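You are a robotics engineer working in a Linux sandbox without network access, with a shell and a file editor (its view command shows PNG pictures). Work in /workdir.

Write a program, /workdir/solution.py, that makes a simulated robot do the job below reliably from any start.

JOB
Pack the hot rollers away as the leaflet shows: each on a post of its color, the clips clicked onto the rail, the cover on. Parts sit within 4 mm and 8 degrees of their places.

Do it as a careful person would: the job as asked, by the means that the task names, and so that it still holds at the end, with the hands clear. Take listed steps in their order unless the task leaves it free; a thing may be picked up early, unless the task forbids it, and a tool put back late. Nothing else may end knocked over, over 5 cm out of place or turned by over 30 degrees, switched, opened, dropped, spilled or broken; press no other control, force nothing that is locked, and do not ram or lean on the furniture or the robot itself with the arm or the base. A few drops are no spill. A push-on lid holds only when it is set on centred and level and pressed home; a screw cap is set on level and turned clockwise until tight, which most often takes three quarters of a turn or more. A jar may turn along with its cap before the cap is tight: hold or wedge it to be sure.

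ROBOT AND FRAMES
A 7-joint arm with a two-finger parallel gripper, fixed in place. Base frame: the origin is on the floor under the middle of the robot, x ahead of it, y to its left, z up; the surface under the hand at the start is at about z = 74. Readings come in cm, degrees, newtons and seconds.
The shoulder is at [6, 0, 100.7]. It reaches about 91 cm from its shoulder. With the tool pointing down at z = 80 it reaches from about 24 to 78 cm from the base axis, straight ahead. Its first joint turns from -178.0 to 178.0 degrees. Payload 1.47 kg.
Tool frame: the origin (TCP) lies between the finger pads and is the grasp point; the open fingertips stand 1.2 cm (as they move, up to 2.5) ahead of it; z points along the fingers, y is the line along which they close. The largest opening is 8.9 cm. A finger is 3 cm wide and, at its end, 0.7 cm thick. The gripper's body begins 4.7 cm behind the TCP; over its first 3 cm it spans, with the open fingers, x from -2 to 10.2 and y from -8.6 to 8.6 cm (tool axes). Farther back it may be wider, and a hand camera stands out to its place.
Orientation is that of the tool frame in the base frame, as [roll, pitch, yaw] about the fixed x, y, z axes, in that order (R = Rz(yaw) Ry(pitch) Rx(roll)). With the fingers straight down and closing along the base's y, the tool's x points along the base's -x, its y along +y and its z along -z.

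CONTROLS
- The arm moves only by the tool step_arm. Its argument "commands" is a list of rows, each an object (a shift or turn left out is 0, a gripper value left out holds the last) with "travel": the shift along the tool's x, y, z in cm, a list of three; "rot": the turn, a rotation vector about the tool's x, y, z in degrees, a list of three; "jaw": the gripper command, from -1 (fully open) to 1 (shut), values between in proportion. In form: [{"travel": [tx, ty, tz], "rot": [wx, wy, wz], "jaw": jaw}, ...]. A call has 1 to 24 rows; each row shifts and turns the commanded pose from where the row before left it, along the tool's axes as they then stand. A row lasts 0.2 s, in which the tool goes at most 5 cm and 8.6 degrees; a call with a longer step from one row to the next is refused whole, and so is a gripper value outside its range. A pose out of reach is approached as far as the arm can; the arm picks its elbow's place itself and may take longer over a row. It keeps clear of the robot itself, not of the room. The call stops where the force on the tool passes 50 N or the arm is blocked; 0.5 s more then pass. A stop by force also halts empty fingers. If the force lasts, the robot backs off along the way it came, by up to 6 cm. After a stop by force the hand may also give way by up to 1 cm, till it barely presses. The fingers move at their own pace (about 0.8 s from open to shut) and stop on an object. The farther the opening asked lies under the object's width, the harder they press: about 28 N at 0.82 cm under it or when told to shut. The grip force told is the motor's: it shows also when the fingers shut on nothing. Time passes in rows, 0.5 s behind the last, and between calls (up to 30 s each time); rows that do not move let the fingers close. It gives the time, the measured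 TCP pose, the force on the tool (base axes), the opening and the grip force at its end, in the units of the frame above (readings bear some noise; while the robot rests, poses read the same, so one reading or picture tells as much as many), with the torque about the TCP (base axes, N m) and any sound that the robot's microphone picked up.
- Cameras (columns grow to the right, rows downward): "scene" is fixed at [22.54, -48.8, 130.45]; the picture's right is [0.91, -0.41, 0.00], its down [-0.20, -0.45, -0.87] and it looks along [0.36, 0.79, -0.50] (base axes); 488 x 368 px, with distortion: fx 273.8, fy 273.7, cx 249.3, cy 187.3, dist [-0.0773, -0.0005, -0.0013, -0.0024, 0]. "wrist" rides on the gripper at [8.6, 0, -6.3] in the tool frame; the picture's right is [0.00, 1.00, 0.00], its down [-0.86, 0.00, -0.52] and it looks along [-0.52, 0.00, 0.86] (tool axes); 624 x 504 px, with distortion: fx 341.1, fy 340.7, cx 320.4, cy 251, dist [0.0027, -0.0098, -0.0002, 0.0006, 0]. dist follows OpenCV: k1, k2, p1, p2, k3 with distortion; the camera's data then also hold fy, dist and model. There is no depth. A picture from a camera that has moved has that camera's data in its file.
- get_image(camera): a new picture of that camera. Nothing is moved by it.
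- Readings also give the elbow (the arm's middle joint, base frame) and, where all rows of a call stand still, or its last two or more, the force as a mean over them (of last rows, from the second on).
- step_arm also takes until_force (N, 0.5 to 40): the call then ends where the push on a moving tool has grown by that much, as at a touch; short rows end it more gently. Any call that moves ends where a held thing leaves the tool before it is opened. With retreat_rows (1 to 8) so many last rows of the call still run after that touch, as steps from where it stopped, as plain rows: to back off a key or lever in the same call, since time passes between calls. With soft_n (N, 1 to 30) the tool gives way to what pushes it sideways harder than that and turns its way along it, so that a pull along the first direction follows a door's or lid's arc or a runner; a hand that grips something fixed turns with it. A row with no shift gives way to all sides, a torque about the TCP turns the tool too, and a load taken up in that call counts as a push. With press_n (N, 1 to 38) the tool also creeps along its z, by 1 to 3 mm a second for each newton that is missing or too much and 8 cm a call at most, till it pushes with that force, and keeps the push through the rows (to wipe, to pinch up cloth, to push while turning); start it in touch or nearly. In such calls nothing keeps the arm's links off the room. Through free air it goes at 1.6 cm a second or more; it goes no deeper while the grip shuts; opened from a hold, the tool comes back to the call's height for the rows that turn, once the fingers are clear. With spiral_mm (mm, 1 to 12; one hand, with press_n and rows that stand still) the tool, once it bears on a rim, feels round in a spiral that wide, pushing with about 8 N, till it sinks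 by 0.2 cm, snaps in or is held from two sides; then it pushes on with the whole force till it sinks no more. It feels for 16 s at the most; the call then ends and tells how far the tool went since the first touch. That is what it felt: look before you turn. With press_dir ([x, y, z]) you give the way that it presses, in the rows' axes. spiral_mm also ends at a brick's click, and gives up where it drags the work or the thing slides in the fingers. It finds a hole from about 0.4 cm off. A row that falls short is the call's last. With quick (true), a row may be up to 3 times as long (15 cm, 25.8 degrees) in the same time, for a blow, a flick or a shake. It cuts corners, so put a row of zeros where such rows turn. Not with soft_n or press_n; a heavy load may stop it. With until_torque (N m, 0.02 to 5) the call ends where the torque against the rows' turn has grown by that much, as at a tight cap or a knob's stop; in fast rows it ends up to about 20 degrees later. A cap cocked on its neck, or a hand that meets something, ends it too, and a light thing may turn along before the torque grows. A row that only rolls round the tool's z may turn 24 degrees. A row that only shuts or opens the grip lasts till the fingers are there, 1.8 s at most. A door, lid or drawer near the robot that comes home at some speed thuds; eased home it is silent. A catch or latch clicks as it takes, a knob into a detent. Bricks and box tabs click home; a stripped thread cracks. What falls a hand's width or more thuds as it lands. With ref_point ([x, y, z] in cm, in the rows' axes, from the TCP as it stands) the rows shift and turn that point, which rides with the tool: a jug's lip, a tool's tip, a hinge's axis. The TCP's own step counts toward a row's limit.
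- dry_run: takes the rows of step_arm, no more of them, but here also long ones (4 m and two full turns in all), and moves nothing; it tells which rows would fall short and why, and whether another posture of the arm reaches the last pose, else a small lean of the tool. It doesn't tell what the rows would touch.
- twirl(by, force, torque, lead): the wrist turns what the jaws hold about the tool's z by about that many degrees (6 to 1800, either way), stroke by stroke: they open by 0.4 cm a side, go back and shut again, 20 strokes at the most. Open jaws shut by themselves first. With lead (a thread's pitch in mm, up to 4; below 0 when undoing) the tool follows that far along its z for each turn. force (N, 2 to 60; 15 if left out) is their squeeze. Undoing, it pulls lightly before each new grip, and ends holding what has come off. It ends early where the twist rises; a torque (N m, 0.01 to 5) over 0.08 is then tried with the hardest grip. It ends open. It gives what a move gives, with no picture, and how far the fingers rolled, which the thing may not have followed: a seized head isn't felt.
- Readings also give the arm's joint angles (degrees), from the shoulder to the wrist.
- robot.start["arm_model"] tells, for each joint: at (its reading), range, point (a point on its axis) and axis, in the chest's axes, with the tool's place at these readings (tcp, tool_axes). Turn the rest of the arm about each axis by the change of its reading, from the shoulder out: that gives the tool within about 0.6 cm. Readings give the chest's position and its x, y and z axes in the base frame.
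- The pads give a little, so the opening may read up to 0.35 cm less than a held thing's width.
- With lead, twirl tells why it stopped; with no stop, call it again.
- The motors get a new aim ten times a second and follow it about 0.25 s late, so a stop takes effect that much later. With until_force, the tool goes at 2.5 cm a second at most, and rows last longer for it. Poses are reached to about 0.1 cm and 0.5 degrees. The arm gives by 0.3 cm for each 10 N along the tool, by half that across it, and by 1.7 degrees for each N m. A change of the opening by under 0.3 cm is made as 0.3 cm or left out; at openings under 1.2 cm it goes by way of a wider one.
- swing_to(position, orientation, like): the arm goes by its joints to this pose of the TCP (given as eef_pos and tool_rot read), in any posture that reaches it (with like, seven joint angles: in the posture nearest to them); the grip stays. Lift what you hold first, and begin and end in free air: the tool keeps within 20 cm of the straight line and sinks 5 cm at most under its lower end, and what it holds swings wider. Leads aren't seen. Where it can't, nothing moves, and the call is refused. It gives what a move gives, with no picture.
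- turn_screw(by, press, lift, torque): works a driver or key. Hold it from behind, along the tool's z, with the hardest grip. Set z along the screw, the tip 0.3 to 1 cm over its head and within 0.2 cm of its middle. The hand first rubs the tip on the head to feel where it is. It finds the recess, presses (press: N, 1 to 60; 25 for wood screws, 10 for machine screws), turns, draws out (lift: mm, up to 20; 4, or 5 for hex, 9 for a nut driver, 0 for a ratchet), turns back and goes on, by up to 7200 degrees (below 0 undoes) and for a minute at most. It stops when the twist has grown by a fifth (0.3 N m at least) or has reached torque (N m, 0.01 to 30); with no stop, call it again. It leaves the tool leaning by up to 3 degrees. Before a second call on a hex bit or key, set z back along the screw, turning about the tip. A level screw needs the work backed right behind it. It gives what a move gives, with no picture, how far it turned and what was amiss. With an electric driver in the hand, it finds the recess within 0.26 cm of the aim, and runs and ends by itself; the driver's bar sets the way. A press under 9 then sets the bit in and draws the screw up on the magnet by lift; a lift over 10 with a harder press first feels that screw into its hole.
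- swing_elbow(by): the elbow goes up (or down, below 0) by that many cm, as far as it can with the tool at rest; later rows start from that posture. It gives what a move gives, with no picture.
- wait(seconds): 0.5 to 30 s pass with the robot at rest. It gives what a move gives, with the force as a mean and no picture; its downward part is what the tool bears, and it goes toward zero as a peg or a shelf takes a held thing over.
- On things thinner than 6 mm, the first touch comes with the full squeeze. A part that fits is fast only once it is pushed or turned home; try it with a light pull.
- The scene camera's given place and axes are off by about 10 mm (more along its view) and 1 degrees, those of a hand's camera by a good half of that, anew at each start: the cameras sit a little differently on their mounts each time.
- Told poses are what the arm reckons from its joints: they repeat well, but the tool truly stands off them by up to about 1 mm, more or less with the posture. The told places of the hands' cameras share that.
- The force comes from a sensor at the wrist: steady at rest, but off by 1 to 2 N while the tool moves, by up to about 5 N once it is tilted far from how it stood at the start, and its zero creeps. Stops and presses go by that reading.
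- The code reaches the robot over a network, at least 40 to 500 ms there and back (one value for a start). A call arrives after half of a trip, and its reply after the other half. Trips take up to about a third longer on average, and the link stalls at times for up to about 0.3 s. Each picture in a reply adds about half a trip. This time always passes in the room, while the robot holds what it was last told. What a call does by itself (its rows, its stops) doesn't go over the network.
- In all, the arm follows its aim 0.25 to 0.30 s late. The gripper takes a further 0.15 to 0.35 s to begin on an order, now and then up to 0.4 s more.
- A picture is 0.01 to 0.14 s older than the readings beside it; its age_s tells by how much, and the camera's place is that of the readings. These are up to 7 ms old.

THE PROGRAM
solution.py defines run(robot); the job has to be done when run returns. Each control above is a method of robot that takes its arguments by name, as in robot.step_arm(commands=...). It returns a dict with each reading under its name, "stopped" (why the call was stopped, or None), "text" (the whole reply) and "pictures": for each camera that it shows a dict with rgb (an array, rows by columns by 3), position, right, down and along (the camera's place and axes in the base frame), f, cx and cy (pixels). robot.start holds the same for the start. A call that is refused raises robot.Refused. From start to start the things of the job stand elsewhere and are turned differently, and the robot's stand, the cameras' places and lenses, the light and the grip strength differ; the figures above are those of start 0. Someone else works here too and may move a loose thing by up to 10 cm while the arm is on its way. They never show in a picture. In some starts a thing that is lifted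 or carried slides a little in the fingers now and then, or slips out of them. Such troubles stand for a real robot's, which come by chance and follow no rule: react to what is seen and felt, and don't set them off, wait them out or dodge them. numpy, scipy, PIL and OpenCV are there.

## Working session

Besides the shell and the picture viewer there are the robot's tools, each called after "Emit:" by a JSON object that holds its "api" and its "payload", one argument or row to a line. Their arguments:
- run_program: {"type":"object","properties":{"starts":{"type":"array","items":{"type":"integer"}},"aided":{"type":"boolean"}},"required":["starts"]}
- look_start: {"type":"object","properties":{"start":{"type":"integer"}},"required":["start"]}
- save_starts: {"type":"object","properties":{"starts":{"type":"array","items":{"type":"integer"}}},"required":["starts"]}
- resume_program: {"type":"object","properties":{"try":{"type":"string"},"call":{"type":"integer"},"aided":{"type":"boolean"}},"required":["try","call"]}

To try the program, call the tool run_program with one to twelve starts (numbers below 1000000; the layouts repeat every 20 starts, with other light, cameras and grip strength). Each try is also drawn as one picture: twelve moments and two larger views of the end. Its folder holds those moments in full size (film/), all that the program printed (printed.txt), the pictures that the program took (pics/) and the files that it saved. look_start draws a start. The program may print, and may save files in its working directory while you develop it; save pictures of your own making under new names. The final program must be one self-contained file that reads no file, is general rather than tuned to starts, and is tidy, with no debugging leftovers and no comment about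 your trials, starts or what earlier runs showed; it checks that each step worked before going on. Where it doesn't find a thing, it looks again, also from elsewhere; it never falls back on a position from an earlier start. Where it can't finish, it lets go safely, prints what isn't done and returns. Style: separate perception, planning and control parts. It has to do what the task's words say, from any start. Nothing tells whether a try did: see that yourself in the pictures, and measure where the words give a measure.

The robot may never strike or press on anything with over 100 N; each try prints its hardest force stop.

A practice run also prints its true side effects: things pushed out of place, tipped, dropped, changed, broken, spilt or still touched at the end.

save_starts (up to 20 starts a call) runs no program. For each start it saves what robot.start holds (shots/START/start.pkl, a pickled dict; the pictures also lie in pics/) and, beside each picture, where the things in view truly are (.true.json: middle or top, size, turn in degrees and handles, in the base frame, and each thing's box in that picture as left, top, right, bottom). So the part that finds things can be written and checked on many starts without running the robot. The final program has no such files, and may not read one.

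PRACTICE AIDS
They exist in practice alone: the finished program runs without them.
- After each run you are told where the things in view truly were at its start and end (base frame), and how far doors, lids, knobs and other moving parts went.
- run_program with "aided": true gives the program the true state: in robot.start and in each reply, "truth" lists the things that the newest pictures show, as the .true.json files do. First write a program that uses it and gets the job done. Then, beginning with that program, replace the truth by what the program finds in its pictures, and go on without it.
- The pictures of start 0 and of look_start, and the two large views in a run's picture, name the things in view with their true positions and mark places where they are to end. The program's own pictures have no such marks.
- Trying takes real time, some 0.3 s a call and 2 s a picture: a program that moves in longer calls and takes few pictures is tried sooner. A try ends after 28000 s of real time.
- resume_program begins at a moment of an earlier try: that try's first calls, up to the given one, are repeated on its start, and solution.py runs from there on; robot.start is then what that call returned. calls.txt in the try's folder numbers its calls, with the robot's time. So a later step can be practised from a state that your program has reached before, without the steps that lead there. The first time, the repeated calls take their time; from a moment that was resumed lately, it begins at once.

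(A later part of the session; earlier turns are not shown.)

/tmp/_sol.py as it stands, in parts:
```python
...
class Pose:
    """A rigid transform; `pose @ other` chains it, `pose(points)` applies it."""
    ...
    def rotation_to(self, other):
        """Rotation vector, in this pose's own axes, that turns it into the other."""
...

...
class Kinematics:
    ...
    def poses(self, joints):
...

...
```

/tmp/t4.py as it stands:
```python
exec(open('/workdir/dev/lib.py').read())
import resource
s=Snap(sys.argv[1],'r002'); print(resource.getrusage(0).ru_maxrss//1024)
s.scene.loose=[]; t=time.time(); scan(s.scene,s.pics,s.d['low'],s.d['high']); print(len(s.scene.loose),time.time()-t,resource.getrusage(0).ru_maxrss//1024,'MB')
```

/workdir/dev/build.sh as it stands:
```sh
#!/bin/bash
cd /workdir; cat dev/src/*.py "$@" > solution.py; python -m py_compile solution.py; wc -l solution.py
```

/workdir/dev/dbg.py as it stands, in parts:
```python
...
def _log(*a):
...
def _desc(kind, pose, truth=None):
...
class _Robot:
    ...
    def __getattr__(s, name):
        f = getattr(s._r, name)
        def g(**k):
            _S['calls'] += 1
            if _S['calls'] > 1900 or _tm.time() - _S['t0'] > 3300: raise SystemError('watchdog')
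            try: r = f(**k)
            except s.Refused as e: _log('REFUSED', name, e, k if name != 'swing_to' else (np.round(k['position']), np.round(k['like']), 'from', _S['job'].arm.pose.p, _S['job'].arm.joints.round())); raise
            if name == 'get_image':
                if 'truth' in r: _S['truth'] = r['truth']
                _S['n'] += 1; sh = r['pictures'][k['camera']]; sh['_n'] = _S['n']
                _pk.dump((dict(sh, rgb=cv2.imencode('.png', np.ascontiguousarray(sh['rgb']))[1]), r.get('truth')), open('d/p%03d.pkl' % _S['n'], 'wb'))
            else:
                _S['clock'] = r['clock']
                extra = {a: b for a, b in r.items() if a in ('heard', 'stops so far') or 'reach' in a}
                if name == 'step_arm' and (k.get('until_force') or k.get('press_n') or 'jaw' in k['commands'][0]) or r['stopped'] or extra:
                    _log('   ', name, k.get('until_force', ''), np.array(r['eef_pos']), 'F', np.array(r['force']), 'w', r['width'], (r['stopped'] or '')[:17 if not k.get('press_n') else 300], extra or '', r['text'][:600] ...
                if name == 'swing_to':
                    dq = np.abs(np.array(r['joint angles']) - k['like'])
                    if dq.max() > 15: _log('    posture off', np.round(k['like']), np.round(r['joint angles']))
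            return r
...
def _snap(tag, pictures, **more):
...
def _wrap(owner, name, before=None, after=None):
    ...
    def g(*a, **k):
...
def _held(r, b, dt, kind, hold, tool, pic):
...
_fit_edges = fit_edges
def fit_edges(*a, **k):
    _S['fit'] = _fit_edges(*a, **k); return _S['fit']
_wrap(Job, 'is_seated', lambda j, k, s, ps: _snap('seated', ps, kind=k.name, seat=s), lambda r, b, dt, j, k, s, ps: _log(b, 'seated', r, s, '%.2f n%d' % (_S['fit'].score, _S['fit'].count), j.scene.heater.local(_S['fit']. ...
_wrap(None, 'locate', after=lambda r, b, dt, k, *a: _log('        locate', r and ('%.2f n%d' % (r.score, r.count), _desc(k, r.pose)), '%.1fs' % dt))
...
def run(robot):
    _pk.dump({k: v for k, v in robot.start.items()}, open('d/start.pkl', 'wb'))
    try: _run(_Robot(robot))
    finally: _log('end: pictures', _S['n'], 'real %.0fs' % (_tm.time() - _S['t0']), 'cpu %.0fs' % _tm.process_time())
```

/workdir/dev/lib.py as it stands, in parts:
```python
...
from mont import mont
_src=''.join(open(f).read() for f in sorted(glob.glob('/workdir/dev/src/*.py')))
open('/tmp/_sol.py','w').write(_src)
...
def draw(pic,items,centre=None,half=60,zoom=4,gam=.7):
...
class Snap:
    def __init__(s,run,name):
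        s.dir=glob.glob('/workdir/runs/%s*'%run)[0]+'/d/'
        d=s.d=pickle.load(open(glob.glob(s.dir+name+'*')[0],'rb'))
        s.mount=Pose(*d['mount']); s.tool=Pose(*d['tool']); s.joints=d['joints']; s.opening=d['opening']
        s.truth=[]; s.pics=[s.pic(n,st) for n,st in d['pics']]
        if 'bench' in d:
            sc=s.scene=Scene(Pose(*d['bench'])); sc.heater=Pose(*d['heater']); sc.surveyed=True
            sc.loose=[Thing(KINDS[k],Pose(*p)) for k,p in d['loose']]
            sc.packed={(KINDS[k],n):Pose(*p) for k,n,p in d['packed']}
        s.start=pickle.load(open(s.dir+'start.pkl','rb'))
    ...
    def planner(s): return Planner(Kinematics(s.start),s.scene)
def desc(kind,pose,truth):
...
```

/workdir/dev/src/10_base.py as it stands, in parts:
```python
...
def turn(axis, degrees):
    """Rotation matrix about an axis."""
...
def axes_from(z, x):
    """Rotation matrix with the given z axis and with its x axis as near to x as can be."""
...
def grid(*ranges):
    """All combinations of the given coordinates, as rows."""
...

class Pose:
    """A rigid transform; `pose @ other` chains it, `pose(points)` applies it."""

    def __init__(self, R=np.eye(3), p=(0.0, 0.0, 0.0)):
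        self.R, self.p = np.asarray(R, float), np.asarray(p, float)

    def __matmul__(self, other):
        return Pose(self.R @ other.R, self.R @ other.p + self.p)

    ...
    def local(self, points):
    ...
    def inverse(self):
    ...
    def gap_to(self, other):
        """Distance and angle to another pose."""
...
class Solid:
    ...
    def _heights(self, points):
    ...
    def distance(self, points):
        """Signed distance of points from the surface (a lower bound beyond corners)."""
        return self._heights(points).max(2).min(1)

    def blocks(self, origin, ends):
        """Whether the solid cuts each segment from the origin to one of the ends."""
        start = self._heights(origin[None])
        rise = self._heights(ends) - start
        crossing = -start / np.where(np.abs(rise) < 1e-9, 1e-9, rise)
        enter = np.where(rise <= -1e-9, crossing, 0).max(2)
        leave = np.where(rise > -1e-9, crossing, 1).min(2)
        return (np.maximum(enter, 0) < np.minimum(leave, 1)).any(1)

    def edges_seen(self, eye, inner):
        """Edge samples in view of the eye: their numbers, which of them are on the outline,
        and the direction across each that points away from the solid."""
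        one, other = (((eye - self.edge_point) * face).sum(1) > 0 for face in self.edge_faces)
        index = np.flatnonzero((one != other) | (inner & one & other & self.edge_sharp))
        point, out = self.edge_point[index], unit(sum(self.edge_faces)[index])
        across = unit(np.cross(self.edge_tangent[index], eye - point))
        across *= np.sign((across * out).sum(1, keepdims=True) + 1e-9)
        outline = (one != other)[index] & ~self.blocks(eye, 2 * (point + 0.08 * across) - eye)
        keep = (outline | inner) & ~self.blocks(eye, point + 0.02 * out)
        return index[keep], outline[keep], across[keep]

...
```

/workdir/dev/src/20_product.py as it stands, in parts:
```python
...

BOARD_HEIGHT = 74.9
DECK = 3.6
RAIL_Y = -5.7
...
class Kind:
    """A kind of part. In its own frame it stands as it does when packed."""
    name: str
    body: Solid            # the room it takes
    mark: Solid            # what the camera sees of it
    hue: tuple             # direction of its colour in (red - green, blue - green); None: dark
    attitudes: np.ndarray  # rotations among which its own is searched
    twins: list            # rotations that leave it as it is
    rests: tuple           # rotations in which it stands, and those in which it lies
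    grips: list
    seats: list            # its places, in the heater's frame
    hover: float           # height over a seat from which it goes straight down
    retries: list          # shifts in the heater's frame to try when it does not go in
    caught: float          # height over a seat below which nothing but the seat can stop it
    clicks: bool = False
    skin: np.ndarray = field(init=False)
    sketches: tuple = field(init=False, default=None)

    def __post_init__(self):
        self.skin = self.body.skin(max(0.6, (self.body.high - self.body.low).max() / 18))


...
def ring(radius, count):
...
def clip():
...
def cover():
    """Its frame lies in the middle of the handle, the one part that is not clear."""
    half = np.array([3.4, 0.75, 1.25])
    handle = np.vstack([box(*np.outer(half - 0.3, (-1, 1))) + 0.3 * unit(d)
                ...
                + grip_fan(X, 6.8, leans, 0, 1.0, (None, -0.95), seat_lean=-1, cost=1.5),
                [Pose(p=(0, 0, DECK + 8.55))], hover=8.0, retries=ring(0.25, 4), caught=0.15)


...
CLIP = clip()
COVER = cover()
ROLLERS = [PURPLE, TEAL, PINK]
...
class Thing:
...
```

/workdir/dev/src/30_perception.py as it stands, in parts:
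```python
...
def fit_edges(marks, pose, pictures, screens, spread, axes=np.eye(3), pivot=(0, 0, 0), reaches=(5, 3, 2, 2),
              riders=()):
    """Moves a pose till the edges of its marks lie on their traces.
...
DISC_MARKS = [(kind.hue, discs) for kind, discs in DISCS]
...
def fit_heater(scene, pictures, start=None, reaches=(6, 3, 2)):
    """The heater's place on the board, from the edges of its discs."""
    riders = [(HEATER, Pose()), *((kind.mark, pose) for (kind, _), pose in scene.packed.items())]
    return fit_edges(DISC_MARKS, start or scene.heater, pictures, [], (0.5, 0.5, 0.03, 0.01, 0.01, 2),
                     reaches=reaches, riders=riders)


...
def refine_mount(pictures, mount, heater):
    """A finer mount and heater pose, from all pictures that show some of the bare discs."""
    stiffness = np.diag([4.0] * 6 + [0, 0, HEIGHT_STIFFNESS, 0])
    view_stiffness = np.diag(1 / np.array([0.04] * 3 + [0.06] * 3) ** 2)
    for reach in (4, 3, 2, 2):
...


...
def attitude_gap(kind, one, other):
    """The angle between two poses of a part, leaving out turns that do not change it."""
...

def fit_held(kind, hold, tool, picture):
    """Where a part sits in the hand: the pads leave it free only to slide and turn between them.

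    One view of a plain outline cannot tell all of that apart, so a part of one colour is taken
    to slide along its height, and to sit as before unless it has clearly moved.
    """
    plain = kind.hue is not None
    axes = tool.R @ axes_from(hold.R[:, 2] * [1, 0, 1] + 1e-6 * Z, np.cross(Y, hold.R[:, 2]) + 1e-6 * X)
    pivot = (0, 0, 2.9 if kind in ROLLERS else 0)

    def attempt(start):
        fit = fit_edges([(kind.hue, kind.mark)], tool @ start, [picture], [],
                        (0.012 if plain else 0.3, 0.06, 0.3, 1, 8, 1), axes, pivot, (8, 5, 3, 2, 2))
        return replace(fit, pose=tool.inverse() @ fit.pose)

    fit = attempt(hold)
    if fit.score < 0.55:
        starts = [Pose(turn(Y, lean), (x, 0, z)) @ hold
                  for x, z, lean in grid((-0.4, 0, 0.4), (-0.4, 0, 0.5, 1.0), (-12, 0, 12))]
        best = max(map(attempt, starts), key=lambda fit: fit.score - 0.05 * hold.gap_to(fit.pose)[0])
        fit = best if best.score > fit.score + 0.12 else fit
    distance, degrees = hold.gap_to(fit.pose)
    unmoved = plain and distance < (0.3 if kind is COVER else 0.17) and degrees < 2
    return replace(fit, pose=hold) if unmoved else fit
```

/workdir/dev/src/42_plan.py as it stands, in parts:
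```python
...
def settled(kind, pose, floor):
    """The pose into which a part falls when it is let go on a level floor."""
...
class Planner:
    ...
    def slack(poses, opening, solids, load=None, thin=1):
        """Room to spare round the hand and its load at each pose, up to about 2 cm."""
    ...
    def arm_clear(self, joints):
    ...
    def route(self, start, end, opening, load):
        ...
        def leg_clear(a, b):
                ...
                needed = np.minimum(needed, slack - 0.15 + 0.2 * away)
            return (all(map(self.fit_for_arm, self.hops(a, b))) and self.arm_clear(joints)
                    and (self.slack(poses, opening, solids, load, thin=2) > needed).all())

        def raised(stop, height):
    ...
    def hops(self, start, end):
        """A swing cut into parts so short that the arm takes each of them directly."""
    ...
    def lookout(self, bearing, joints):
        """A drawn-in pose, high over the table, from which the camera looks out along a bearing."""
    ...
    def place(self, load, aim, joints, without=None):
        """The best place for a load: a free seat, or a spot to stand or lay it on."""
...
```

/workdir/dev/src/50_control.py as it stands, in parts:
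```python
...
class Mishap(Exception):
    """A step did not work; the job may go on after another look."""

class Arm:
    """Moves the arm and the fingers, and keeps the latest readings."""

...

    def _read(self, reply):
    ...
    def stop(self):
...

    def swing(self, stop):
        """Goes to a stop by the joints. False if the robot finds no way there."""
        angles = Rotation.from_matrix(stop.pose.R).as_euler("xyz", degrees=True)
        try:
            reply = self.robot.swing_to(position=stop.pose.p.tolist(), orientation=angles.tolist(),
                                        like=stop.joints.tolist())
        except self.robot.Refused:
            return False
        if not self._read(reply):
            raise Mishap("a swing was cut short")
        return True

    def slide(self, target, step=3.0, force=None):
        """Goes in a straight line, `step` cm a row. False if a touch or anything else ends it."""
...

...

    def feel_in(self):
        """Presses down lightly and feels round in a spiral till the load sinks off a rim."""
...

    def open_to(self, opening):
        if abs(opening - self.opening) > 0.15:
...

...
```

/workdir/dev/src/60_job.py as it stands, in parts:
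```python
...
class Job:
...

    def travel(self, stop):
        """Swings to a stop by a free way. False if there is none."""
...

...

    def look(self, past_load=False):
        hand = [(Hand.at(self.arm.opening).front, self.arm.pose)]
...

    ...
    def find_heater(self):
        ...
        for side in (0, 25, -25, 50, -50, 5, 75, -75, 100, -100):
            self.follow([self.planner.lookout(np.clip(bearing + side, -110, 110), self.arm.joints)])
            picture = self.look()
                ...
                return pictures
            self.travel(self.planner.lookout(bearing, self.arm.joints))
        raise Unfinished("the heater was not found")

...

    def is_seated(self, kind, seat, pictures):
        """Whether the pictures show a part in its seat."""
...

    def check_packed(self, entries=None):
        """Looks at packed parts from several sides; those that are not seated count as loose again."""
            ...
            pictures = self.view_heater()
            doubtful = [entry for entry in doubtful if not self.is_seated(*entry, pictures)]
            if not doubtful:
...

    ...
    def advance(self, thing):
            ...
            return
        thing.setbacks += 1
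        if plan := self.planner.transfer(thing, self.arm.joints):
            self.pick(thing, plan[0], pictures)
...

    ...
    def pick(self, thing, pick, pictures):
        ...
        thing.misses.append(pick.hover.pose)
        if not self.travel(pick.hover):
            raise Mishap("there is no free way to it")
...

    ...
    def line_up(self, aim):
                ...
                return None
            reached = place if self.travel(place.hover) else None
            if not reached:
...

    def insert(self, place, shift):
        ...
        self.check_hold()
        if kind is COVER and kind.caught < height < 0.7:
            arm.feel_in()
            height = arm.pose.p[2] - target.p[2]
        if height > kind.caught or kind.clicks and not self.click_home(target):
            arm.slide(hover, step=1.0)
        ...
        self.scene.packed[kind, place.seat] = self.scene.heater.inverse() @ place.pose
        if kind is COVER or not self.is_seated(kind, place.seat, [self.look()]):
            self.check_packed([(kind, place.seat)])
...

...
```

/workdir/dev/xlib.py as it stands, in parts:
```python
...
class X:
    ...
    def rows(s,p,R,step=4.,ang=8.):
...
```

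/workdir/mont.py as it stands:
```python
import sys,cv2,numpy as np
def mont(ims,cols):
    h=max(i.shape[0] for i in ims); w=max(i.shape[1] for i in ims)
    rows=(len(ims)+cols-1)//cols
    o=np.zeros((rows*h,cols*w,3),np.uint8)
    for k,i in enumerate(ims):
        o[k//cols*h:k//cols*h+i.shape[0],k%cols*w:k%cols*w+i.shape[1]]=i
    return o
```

```bash
cd /workdir; python - <<'E'
def sub(f,a,b,n=1):
    p='dev/src/'+f; s=open(p).read(); assert s.count(a)>=1,(f,a); open(p,'w').write(s.replace(a,b) if n==0 else s.replace(a,b,n))
sub('30_perception.py','HEIGHT_STIFFNESS','2500.0')
sub('20_product.py','BOARD_HEIGHT = 74.9\n','BOARD_HEIGHT = 74.92\n')
E
cat > /tmp/t7.py <<'E'
exec(open('/workdir/dev/lib.py').read())
ims=[]
for run,r in (('011_start19','r006'),('011_start3','r006'),('011_start0','r006'),('011_start1/','r006'),('011_start4','r006')):
    s=Snap(run,r); hold=Pose(*s.d['hold']); p=s.pics[0]
    for v in (True,False):
        p.veiled=v; f=fit_held(COVER,hold,s.tool,p); print(run,v,'%.2f'%f.score,f.pose.p-hold.p,hold.rotation_to(f.pose))
    c=s.tool(hold.p)+s.tool.R@[0.5,0,0]
    ims.append(draw(p,[(COVER.mark,s.tool@hold,False)],c,half=150,zoom=1))
cv2.imwrite('v/held.png',cv2.resize(np.hstack([i[:,70:230] for i in ims]),None,fx=2,fy=2))
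E
python /tmp/t7.py
```

```text
011_start19 True 0.80 [ 0.23  0.03 -0.3 ] [-0.06  7.24  0.15]
011_start19 False 0.59 [ 0.24  0.02 -0.3 ] [-0.06  8.11 -0.02]
011_start3 True 0.80 [-0.1  -0.02  0.18] [ 0.18 -2.06 -2.5 ]
011_start3 False 0.70 [-0.11 -0.01  0.19] [ 0.13 -2.17 -2.24]
011_start0 True 0.91 [-0.12  0.09  0.34] [-0.3  -0.72  1.02]
011_start0 False 0.87 [-0.12  0.09  0.35] [-0.24 -0.91  1.03]Traceback (most recent call last):
  File "/tmp/t7.py", line 4, in <module>
    s=Snap(run,r); hold=Pose(*s.d['hold']); p=s.pics[0]
  File "<string>", line 24, in __init__
IndexError: list index out of range
```

View /workdir/v/held.png

```text
The path /workdir/v/held.png does not exist. Please provide a valid path.
```

```bash
cd /workdir; sed -i "s|s.dir=glob.glob('/workdir/runs/%s\*'%run)\[0\]+'/d/'|s.dir='/workdir/runs/%s/d/'%run|" dev/lib.py; sed -i "s|011_start1/|011_start1|" /tmp/t7.py; python /tmp/t7.py | tail -4
```

```text
011_start1 True 0.65 [0. 0. 0.] [0. 0. 0.]
011_start1 False 0.78 [-0.15 -0.02  0.27] [ 0.37 -0.18 -2.01]
011_start4 True 0.80 [0. 0. 0.] [0. 0. 0.]
011_start4 False 0.76 [0. 0. 0.] [0. 0. 0.]
```

View /workdir/v/held.png

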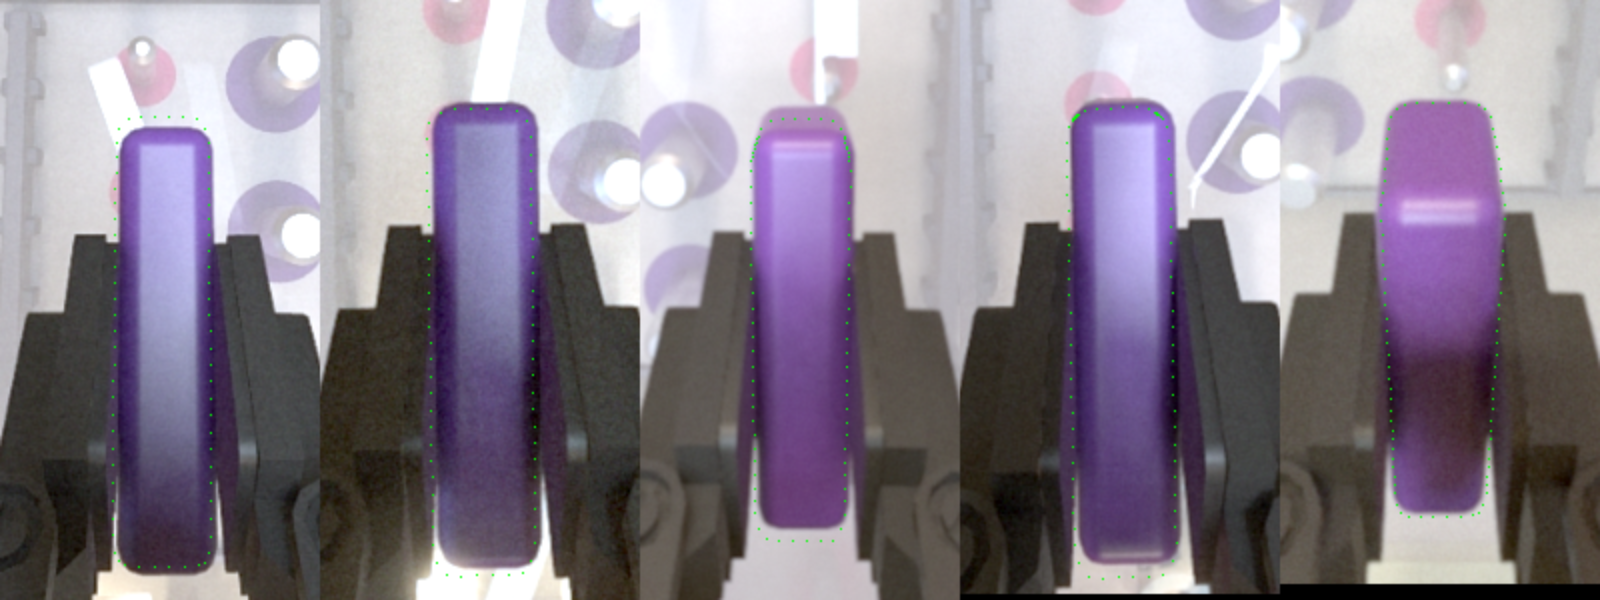

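```bash
cd /workdir; python - <<'E'
def sub(f,a,b,n=1):
    p='dev/src/'+f; s=open(p).read(); assert s.count(a)>=1,(f,a); open(p,'w').write(s.replace(a,b) if n==0 else s.replace(a,b,n))
def between(f,a,b,new):
    p='dev/src/'+f; s=open(p).read(); i=s.index(a); j=s.index(b,i) if b else len(s); open(p,'w').write(s[:i]+new+s[j:])
B='10_base.py'
sub(B,'''        return self._heights(points).max(2).min(1)
''','''        return np.concatenate([self._heights(batch).max(2).min(1) for batch in batches(points)])
''')
between(B,'        start = self._heights(origin[None])','    def edges_seen','''        start, cut = self._heights(origin[None]), []
        for batch in batches(ends):
            rise = self._heights(batch) - start
            crossing = -start / np.where(np.abs(rise) < 1e-9, 1e-9, rise)
            enter = np.where(rise <= -1e-9, crossing, 0).max(2)
            leave = np.where(rise > -1e-9, crossing, 1).min(2)
            cut.append((np.maximum(enter, 0) < np.minimum(leave, 1)).any(1))
        return np.concatenate(cut)

''')
sub(B,'''class Pose:''','''def batches(rows, size=1500):
    return [rows[i:i + size] for i in range(0, max(len(rows), 1), size)]


class Pose:''')
sub('20_product.py','hover=8.0, retries=ring(0.25, 4), caught=0.15)','hover=8.0, retries=[], caught=0.75)')
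sub('20_product.py','# height over a seat below which nothing but the seat can stop it','# height over a seat below which the part is taken to have found it')
P='30_perception.py'
sub(P,'''    return fit_edges(DISC_MARKS, start or scene.heater, pictures, [], (0.5, 0.5, 0.03, 0.01, 0.01, 2),
                     reaches=reaches, riders=riders)
''','''    spread = (0.5, 0.5, 0.1 if len(pictures) > 1 else 0.03, 0.01, 0.01, 2)
    return fit_edges(DISC_MARKS, start or scene.heater, pictures, [], spread, reaches=reaches, riders=riders)
''')
between(P,'def fit_held',None,'''def fit_held(kind, hold, tool, picture):
    """Where a part sits in the hand: the pads leave it free only to slide and turn between them.

    One view of a plain outline cannot tell all of that apart, so a roller is taken to slide along
    its axis and the cover along its handle, and to sit as before unless it has clearly moved.
    """
    axes = tool.R @ axes_from(hold.R[:, 2] * [1, 0, 1] + 1e-6 * Z, np.cross(Y, hold.R[:, 2]) + 1e-6 * X)
    pivot = (0, 0, 2.9 if kind in ROLLERS else 0)
    spread = {CLIP: (0.3, 0.06, 0.3, 1, 8, 1), COVER: (0.05, 0.02, 0.006, 0.05, 0.05, 0.05)}.get(
        kind, (0.012, 0.06, 0.3, 1, 8, 1))

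    def attempt(start):
        fit = fit_edges([(kind.hue, kind.mark)], tool @ start, [picture], [], spread, axes, pivot,
                        (8, 5, 3, 2, 2))
        return replace(fit, pose=tool.inverse() @ fit.pose)

    fit = attempt(hold)
    if fit.score < 0.55:
        starts = [Pose(turn(Y, lean), (x, 0, z)) @ hold
                  for x, z, lean in grid((-0.4, 0, 0.4), (-0.4, 0, 0.5, 1.0), (-12, 0, 12))]
        best = max(map(attempt, starts), key=lambda fit: fit.score - 0.05 * hold.gap_to(fit.pose)[0])
        fit = best if best.score > fit.score + 0.12 else fit
    distance, degrees = hold.gap_to(fit.pose)
    return replace(fit, pose=hold) if kind in ROLLERS and distance < 0.17 and degrees < 2 else fit


def is_seated(scene, kind, seat, pictures):
    """Whether the pictures show a packed part in its seat, and a cover down inside its rim."""
    pose = scene.heater @ scene.packed[kind, seat]
    screens = [(solid, other) for solid, other in scene.screens() if np.linalg.norm(other.p - pose.p) > 0.01]
    fit = fit_edges([(kind.hue, kind.mark)], pose, pictures, screens, (0.15, 0.15, 0.15, 2, 2, 2))
    if kind is COVER and fit_heater(scene, pictures).pose.local(fit.pose.p)[2] > kind.seats[seat].p[2] + 0.05:
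        return False
    return (fit.count >= 25 and fit.score > 0.5 and np.linalg.norm(fit.pose.p - pose.p) < 0.33
            and attitude_gap(kind, fit.pose, pose) < 6.5)
''')
sub('42_plan.py','''            return (all(map(self.fit_for_arm, self.hops(a, b))) and self.arm_clear(joints)
                    and (self.slack(poses, opening, solids, load, thin=2) > needed).all())
''','''            return self.arm_clear(joints) and (self.slack(poses, opening, solids, load, thin=2) > needed).all()
''')
C='50_control.py'
sub(C,'''class Arm:''','''class NoWay(Mishap):
    """The robot has refused a swing, as it does close to its own body and its camera mast."""


class Arm:''')
between(C,'    def swing(self','    def slide(','''    def swing(self, stop):
        """Goes to a stop by the joints. False if something ends the move early."""
        angles = Rotation.from_matrix(stop.pose.R).as_euler("xyz", degrees=True)
        try:
            return self._read(self.robot.swing_to(position=stop.pose.p.tolist(), orientation=angles.tolist(),
                                                  like=stop.joints.tolist()))
        except self.robot.Refused as refusal:
            raise NoWay(f"a swing was refused: {refusal}") from refusal

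''')
between(C,'    def feel_in','    def open_to','')
J='60_job.py'
between(J,'    def travel(self','    def look(self','''    def travel(self, stop, insist=False):
        """Goes to a stop by a free way. False if there is none."""
        route = self.planner.route(self.arm.stop, stop, self.arm.opening, self.load)
        if route and self.follow(route, insist):
            return True
        self.planner.shunned.append(stop)
        return False

    def follow(self, route, insist):
        """Swings along a route. To `insist` is to go row by row where a swing is refused."""
        for waypoint in route:
            for hop in self.planner.hops(self.arm.stop, waypoint):
                try:
                    arrived = self.arm.swing(hop)
                except NoWay:
                    way = self.planner.kinematics.poses(np.linspace(self.arm.joints, hop.joints, 5)[1:-1])
                    if not (insist and all(map(self.arm.slide, [*way, hop.pose]))):
                        self.check_hold()
                        return False
                    arrived = True
                self.check_hold()
                if not arrived:
                    raise Mishap("a swing was cut short")
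        return True

    def check_hold(self):
        """Notices a part that has slipped out; it is first looked for under the hand."""
        if self.load and self.arm.opening < self.load.grip.width - 0.9:
            kind, pose, self.load = self.load.kind, self.arm.pose @ self.load.hold, None
            self.scene.loose.append(Thing(kind, settled(kind, pose, self.scene.bench.p[2]), setbacks=-3))
            raise Mishap("it has slipped out")

''')
sub(J,'self.follow([self.planner.lookout(np.clip(bearing + side, -110, 110), self.arm.joints)])','self.follow([self.planner.lookout(np.clip(bearing + side, -100, 100), self.arm.joints)], insist=True)')
sub(J,'self.travel(self.planner.lookout(bearing, self.arm.joints))','self.travel(self.planner.lookout(bearing, self.arm.joints), insist=True)')
sub(J,'if not self.travel(pick.hover):','if not self.travel(pick.hover, insist=True):')
sub(J,'self.travel(place.hover) else','self.travel(place.hover, insist=True) else',0)
between(J,'    def is_seated','    def check_packed','')
sub(J,'not self.is_seated(*entry, pictures)','not is_seated(self.scene, *entry, pictures)')
sub(J,'not self.is_seated(kind, place.seat, [self.look()])','not is_seated(self.scene, kind, place.seat, [self.look()])')
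between(J,'        if kind is COVER and kind.caught','        if height > kind.caught','')
sub(J,'''        thing.setbacks += 1
''','''        thing.setbacks = max(thing.setbacks, 0) + 1
''')
s=open('dev/dbg.py').read()
i=s.index("_wrap(Job, 'is_seated'"); j=s.index('\n',i)
s=s[:i]+"""_FITS = []
_wrap(None, 'is_seated', lambda sc, k, s, ps: (_FITS.clear(), _snap('seated', ps, kind=k.name, seat=s))[1], lambda r, b, dt, sc, k, s, ps: _log(b, 'seated', r, s, '%.2f n%d' % (_FITS[0].score, _FITS[0].count), (_FITS[-1].pose if k is COVER else sc.heater).local(_FITS[0].pose.p) - k.seats[s].p, _desc(k, _FITS[0].pose)))"""+s[j:]
s=s.replace("_S['fit'] = _fit_edges(*a, **k); return _S['fit']","_FITS.append(_fit_edges(*a, **k)); return _FITS[-1]")
s=s.replace("'cpu %.0fs' % _tm.process_time())","'cpu %.0fs' % _tm.process_time(), __import__('resource').getrusage(0).ru_maxrss // 1024, 'MB')")
s=s.replace("""        def g(**k):""","""        def g(**k):""").replace("if name == 'step_arm' and (","if name == 'step_arm' and (_S.get('refused', -9) > _S['calls'] - 5 or ").replace("except s.Refused as e: _log(","except s.Refused as e: _S['refused'] = _S['calls']; _log(")
open('dev/dbg.py','w').write(s)
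E
python /tmp/t4.py 011_start5; cat > /tmp/t8.py <<'E'
exec(open('/workdir/dev/lib.py').read())
for d in sorted(glob.glob('/workdir/runs/011_*'))+['/workdir/runs/010_start17']:
    run=os.path.basename(d)
    for f in sorted(glob.glob(d+'/d/r*_held.pkl'))[:1] if '011' in run else glob.glob(d+'/d/r145*'):
        s=Snap(run,os.path.basename(f)[:4]); hold=Pose(*s.d['hold']); p=s.pics[0]; p.veiled=True
        fit=fit_held(COVER,hold,s.tool,p); H=[t for t in p.truth if 'heater' in t['name']]
        he=(s.scene.heater.p-H[0]['centre'])[:2] if H else 0
        print(run,'%.2f'%fit.score,'prior',desc(COVER,s.tool@hold,p.truth)[30:],'fit',desc(COVER,s.tool@fit.pose,p.truth)[30:],'heater err',he)
    for f in sorted(glob.glob(d+'/d/r*_seated.pkl')) if '011' in run else []:
        s=Snap(run,os.path.basename(f)[:4])
        for p in s.pics: p.veiled=True
        sc=s.scene; pose=sc.heater@sc.packed[COVER,0]; fit=fit_edges([(COVER.hue,COVER.mark)],pose,s.pics,[],(0.15,0.15,0.15,2,2,2))
        print('      seated',is_seated(sc,COVER,0,s.pics),fit_heater(sc,s.pics).pose.local(fit.pose.p)-COVER.seats[0].p,[t['centre'][2] for t in s.truth if 'cover' in t['name']])
E
python /tmp/t8.py
```

```text
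156
15 12.634678840637207 339 MB
011_start0 0.84 prior 0 err[0.05 0.02 0.25] T1 fit 0 err[ 0.01 -0.16  0.25] T1 heater err [ 0.14 -0.06]
      seated True [ 0.19 -0.21 -0.04] [83.4]
011_start1 0.75 prior 0 err[-0.02 -0.08  0.17] T0 fit 0 err[0.02 0.04 0.17] T0 heater err [0.09 0.02]
      seated True [ 0.03 -0.21 -0.05] [83.4]
011_start12 0.77 prior 0 err[-0.17  0.05  0.43] T1 fit 0 err[-0.14  0.06  0.43] T1 heater err [-0.03  0.06]
      seated True [ 0.01  0.01 -0.06] [83.4]
011_start19 0.71 prior 0 err[-0.04  0.15  0.29] T0 fit 0 err[-0.02  0.05  0.29] T0 heater err [ 0.05 -0.04]
      seated False [0.02 0.03 0.18] [83.7]
011_start3 0.62 prior 0 err[-0.13  0.06  0.2 ] T0 fit 0 err[-0.11  0.13  0.2 ] T0 heater err [-0.03  0.11]
      seated False [0.03 0.55 0.15] [83.7]
      seated False [0.03 0.53 0.12] [83.7]
      seated True [-0.06  0.02 -0.05] [83.4]
011_start4 0.78 prior 0 err[ 0.18 -0.06  0.1 ] T0 fit 0 err[ 0.23 -0.03  0.1 ] T0 heater err [0.   0.06]
      seated True [-0.08  0.06 -0.05] [83.4]
011_start6 0.88 prior 0 err[0.1  0.03 0.15] T0 fit 0 err[ 0.15 -0.03  0.15] T0 heater err [0.06 0.04]
      seated False [ 0.11 -0.2  -0.07] [83.7]
      seated False [ 0.14  0.01 -0.41] [83.7]
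      seated True [-0.01 -0.08 -0.05] [83.4]
011_start7 0.75 prior 0 err[ 0.09 -0.03 -0.12] T0 fit 0 err[ 0.12 -0.07 -0.12] T0 heater err [0.14 0.09]
      seated True [-0.05  0.08 -0.05] [83.4]
011_start8 0.91 prior 0 err[-0.02 -0.01  0.14] T1 fit 0 err[0.09 0.   0.14] T1 heater err [0.07 0.06]
      seated True [-0.07 -0.05 -0.05] [83.4]
010_start17 0.71 prior ilt0 err[-0.01  0.05  0.03] T0 fit ilt0 err[ 0.05 -0.11  0.03] T0 heater err [ 0.12 -0.03]
```

```bash
cd /workdir; dev/build.sh dev/dbg.py; python - <<'E'
import ast,sys
src=open('/workdir/solution.py').read()
try:
    import pyflakes.api as a; a.check(src,'s')
except ImportError: print('no pyflakes')
E
python dev/t_plan.py 011_start3 2>&1 | tail -16 | cut -c1-110; df -h /workdir | tail -1
```

```text
1937 solution.py
no pyflakes
   clip SEAT w2.2 True lean 0 tilts 0 0 open 2.0 [0. 0. 1.] 0.1s
   clip STAND w2.2 True lean 60 tilts 30 60 open 2.0 [ 1.  0. -0.] 0.2s
   clip SEAT w2.2 True lean 0 tilts 0 0 open 2.0 [ 0. -0.  1.] 0.1s
   clip STAND w2.2 True lean 60 tilts 29 60 open 2.0 [1. 0. 0.] 0.2s
   clip SEAT w2.2 True lean 0 tilts 0 0 open 2.0 [-0.  0.  1.] 0.1s
   clip LAY w2.2 True lean 90 tilts 1 0 open 2.0 [ 1. -0.  0.] 1.5s
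   clip STAND w2.2 True lean 60 tilts 30 60 open 2.0 [-1.  0.  0.] 0.7s
   clip SEAT w2.2 True lean 0 tilts 0 0 open 2.0 [0. 0. 1.] 0.1s
   clip STAND w2.2 True lean 60 tilts 31 60 open 2.0 [ 1.  0. -0.] 0.6s
   clip SEAT w2.2 True lean 0 tilts 0 0 open 2.0 [0. 0. 1.] 0.1s
   clip STAND w2.2 True lean 60 tilts 30 60 open 2.0 [1. 0. 0.] 0.2s
   clip SEAT w2.2 True lean 0 tilts 0 0 open 2.0 [0. 0. 1.] 0.1s
   clip LAY w2.2 True lean 105 tilts 16 15 open 2.0 [ 1. -0.  0.] 0.6s
   clip STAND w2.2 True lean 60 tilts 30 60 open 2.0 [-1. -0. -0.] 0.2s
   clip SEAT w2.2 True lean 0 tilts 0 0 open 2.0 [-0. -0.  1.] 0.1s
   cover SEAT w1.5 True lean 30 tilts 30 30 open 2.0 [0. 0. 1.] 0.2s
/dev/vda        252G  2.4G   79G   3% /
```

Emit:
{"api": "run_program", "payload": {
  "starts": [20,21,23,24,25,26,28,29,31,33,34,36],
  "aided": true
}}

```text
start 20: the simulator could not run this start; take another

start 21: the simulator could not run this start; take another

start 23: the simulator could not run this start; take another

start 24: the simulator could not run this start; take another

start 25: the simulator could not run this start; take another

start 26: the program ran to its end; ended at 1227 s after 631 calls; force stops 0; side effects: none; picture: runs/012_start26/film.png
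truly, at the start (base frame, cm): large purple roller middle [56.4, 63.8, 78.0], turned -94.0 degrees; large purple roller middle [41.8, 40.4, 78.0], turned 30.0 degrees; medium teal roller middle [42.2, 46.7, 78.0], turned 61.0 degrees; medium teal roller middle [29.8, 29.1, 78.0], turned -65.0 degrees; small pink roller middle [61.3, 59.5, 78.0], turned 108.0 degrees; small pink roller middle [24.0, 30.0, 78.0], turned 2.0 degrees; small pink roller middle [49.1, 57.4, 78.0], turned 28.0 degrees; clear cover middle [-6.2, 47.6, 79.8], turned 11.0 degrees; claw clip middle [9.1, 33.8, 75.8], turned -37.0 degrees; claw clip middle [61.2, 45.4, 75.8], turned -17.0 degrees; claw clip middle [15.6, 33.4, 75.8], turned -39.0 degrees; claw clip middle [38.5, 55.2, 75.8], turned 122.0 degrees; claw clip middle [37.7, 26.9, 75.1], turned -89.0 degrees; claw clip middle [56.3, 34.0, 75.8], turned -35.0 degrees; claw clip middle [62.2, 39.8, 75.8], turned -27.0 degrees; roller heater middle [24.0, 49.0, 79.1], turned 0.0 degrees
truly, at the end (base frame, cm): large purple roller middle [16.7, 54.1, 81.6], turned 49.0 degrees; large purple roller middle [22.9, 54.0, 81.6], turned 47.0 degrees; medium teal roller middle [31.5, 54.1, 81.6], turned 80.0 degrees; medium teal roller middle [31.5, 48.7, 81.6], turned -58.0 degrees; small pink roller middle [26.2, 48.5, 81.6], turned -120.0 degrees; small pink roller middle [21.2, 48.4, 81.6], turned 19.0 degrees; small pink roller middle [16.3, 48.4, 81.6], turned 163.0 degrees; clear cover middle [24.1, 49.1, 83.4], turned 0.0 degrees; claw clip middle [18.4, 43.4, 80.7], turned 0.0 degrees; claw clip middle [21.2, 43.4, 80.7], turned 0.0 degrees; claw clip middle [29.6, 43.4, 80.7], turned -180.0 degrees; claw clip middle [26.8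, 43.4, 80.7], turned 0.0 degrees; claw clip middle [32.4, 43.4, 80.7], turned 0.0 degrees; claw clip middle [15.6, 43.4, 80.7], turned 1.0 degrees; claw clip middle [24.0, 43.4, 80.7], turned -1.0 degrees; roller heater middle [24.0, 49.0, 79.1], turned 0.0 degrees
clip: the fingers closed to 0.0 cm; looking again
The rollers and clips are packed and the cover is on.

start 28: the program ran to its end; ended at 1412 s after 723 calls; force stops 0; side effects: none; picture: runs/012_start28/film.png
truly, at the start (base frame, cm): large purple roller middle [52.6, 9.5, 78.0], turned -153.0 degrees; large purple roller middle [52.8, 22.8, 78.0], turned 90.0 degrees; medium teal roller middle [57.7, 22.6, 78.0], turned -107.0 degrees; medium teal roller middle [40.8, 34.7, 78.0], turned 60.0 degrees; small pink roller middle [50.8, 16.9, 78.0], turned -132.0 degrees; small pink roller middle [46.0, 6.6, 78.0], turned 170.0 degrees; small pink roller middle [68.0, 18.8, 78.0], turned 65.0 degrees; clear cover middle [51.4, 68.1, 79.8], turned -62.0 degrees; claw clip middle [42.3, 6.1, 75.8], turned 176.0 degrees; claw clip middle [57.1, 27.1, 75.8], turned 104.0 degrees; claw clip middle [40.1, 17.6, 75.8], turned -131.0 degrees; claw clip middle [37.5, 12.4, 75.2], turned -176.0 degrees; claw clip middle [64.0, 4.8, 75.8], turned 67.0 degrees; claw clip middle [69.0, 0.9, 75.3], turned -90.0 degrees; claw clip middle [40.7, 40.7, 75.8], turned 97.0 degrees
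truly, at the end (base frame, cm): large purple roller middle [63.9, 42.3, 81.6], turned -48.0 degrees; large purple roller middle [64.0, 48.5, 81.6], turned 17.0 degrees; medium teal roller middle [63.9, 33.7, 81.6], turned -105.0 degrees; medium teal roller middle [58.7, 33.7, 81.6], turned 45.0 degrees; small pink roller middle [58.3, 38.8, 81.6], turned -124.0 degrees; small pink roller middle [58.4, 48.9, 81.6], turned -144.0 degrees; small pink roller middle [58.4, 43.9, 81.6], turned 92.0 degrees; clear cover middle [59.0, 41.0, 83.4], turned 90.0 degrees; claw clip middle [53.4, 35.5, 80.7], turned 90.0 degrees; claw clip middle [53.4, 49.5, 80.7], turned 90.0 degrees; claw clip middle [53.4, 46.7, 80.7], turned -89.0 degrees; claw clip middle [53.4, 43.9, 80.7], turned 90.0 degrees; claw clip middle [53.4, 41.1, 80.7], turned 90.0 degrees; claw clip middle [53.4, 38.3, 80.7], turned -90.0 degrees; claw clip middle [53.4, 32.7, 80.7], turned 90.0 degrees; roller heater middle [59.0, 41.0, 79.1], turned -90.0 degrees
The rollers and clips are packed and the cover is on.

start 29: the simulator could not run this start; take another

start 31: the simulator could not run this start; take another

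start 33: the simulator could not run this start; take another

start 34: the simulator could not run this start; take another

start 36: the simulator could not run this start; take another
```

```bash
cd /workdir; ls runs | tail -30; for d in runs/012_start*; do echo "== $d"; tail -n 2 $d/log.txt | cut -c1-250; done; free -m; nproc
```

```text
009_start0
009_start10
009_start12
009_start17
010_start17
010_start2
011_start0
011_start1
011_start12
011_start13
011_start14
011_start19
011_start3
011_start4
011_start5
011_start6
011_start7
011_start8
012_start20
012_start21
012_start23
012_start24
012_start25
012_start26
012_start28
012_start29
012_start31
012_start33
012_start34
012_start36
== runs/012_start20
[39 60s]         locate ('0.88 n284', 'teal r [59.84 -6.58 75.38] tilt90 err[ 0.04  0.02 -0.02] T90') 0.1s
[39 60s]         locate ('0.99 n272', 'pink r [67.41 12.4  78.  ] tilt0 err[0.01 0.1  0.  ] T0') 0.4s
== runs/012_start21
[39 58s]       new clip [51.25 -5.92 75.82] tilt90 err[0.05 0.18 0.02] T90
[39 58s]       new clip [56.01 -7.72 75.82] tilt90 err[0.01 0.18 0.02] T90
== runs/012_start23
[39 74s]         locate ('0.98 n283', 'pink r [66.85  9.1  78.05] tilt0 err[ 0.05 -0.    0.05] T0') 0.1s
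[39 74s]         locate ('0.97 n301', 'pink r [49.38  7.41 78.05] tilt0 err[0.08 0.01 0.05] T0') 0.1s
== runs/012_start24
[39 74s]         locate ('0.98 n250', 'pink r [42.06 39.38 77.99] tilt0 err[ 0.06 -0.02 -0.01] T0') 0.1s
[39 74s]         locate ('0.93 n266', 'pink r [50.55 59.73 77.97] tilt0 err[ 0.05 -0.07 -0.03] T0') 0.1s
== runs/012_start25
[41 77s]         locate ('0.97 n303', 'teal r [13.85 29.62 78.04] tilt0 err[-0.05  0.02  0.04] T0') 0.3s
[41 77s]         locate ('0.95 n252', 'teal r [41.89 29.81 77.95] tilt0 err[-0.11  0.01 -0.05] T0') 0.1s
== runs/012_start26
[631 1226s] insert -> True
[631 1226s] end: pictures 171 real 1814s cpu 154s 437 MB
== runs/012_start28
[723 1412s] insert -> True
[723 1412s] end: pictures 187 real 1968s cpu 167s 431 MB
== runs/012_start29
[40 60s]         locate ('0.73 n638', 'clip [46.91 38.32 75.77] tilt89 err[ 0.01  0.02 -0.03] T90') 0.5s
[40 60s]         locate ('0.80 n682', 'clip [16.94 35.56 75.72] tilt89 err[ 0.04 -0.04 -0.08] T90') 0.5s
== runs/012_start31
[38 56s]         locate ('0.35 n220', 'pink r [23.72 59.4  80.46] tilt35 err[-21.28  18.5    2.46] T0') 0.1s
[38 56s]         locate ('0.28 n256', 'pink r [28.53 52.9  79.74] tilt52 err[-16.47  12.     1.74] T0') 0.2s
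== runs/012_start33
[38 59s]         locate ('0.92 n283', 'teal r [48.28  7.11 78.06] tilt0 err[-0.02  0.11  0.06] T0') 0.4s
[38 59s]         locate ('0.91 n243', 'teal r [53.99  2.54 78.07] tilt0 err[-0.01  0.14  0.07] T0') 0.1s
== runs/012_start34
[39 56s]         locate ('0.77 n675', 'clip [41.49 48.22 75.7 ] tilt90 err[ 0.09  0.02 -0.1 ] T90') 0.5s
[39 56s]         locate ('0.83 n666', 'clip [36.77  9.76 75.59] tilt90 err[ 0.07 -0.04 -0.21] T90') 43.8s
== runs/012_start36
[41 64s]       new clip [42.07 32.56 75.84] tilt90 err[ 0.07 -0.14  0.04] T90
[41 64s]       new clip [56.35 13.55 75.12] tilt92 err[ 0.05 -0.15  0.02] T92
               total        used        free      shared  buff/cache   available
Mem:            3984         342        3376          13         489        3641
Swap:              0           0           0
2
```

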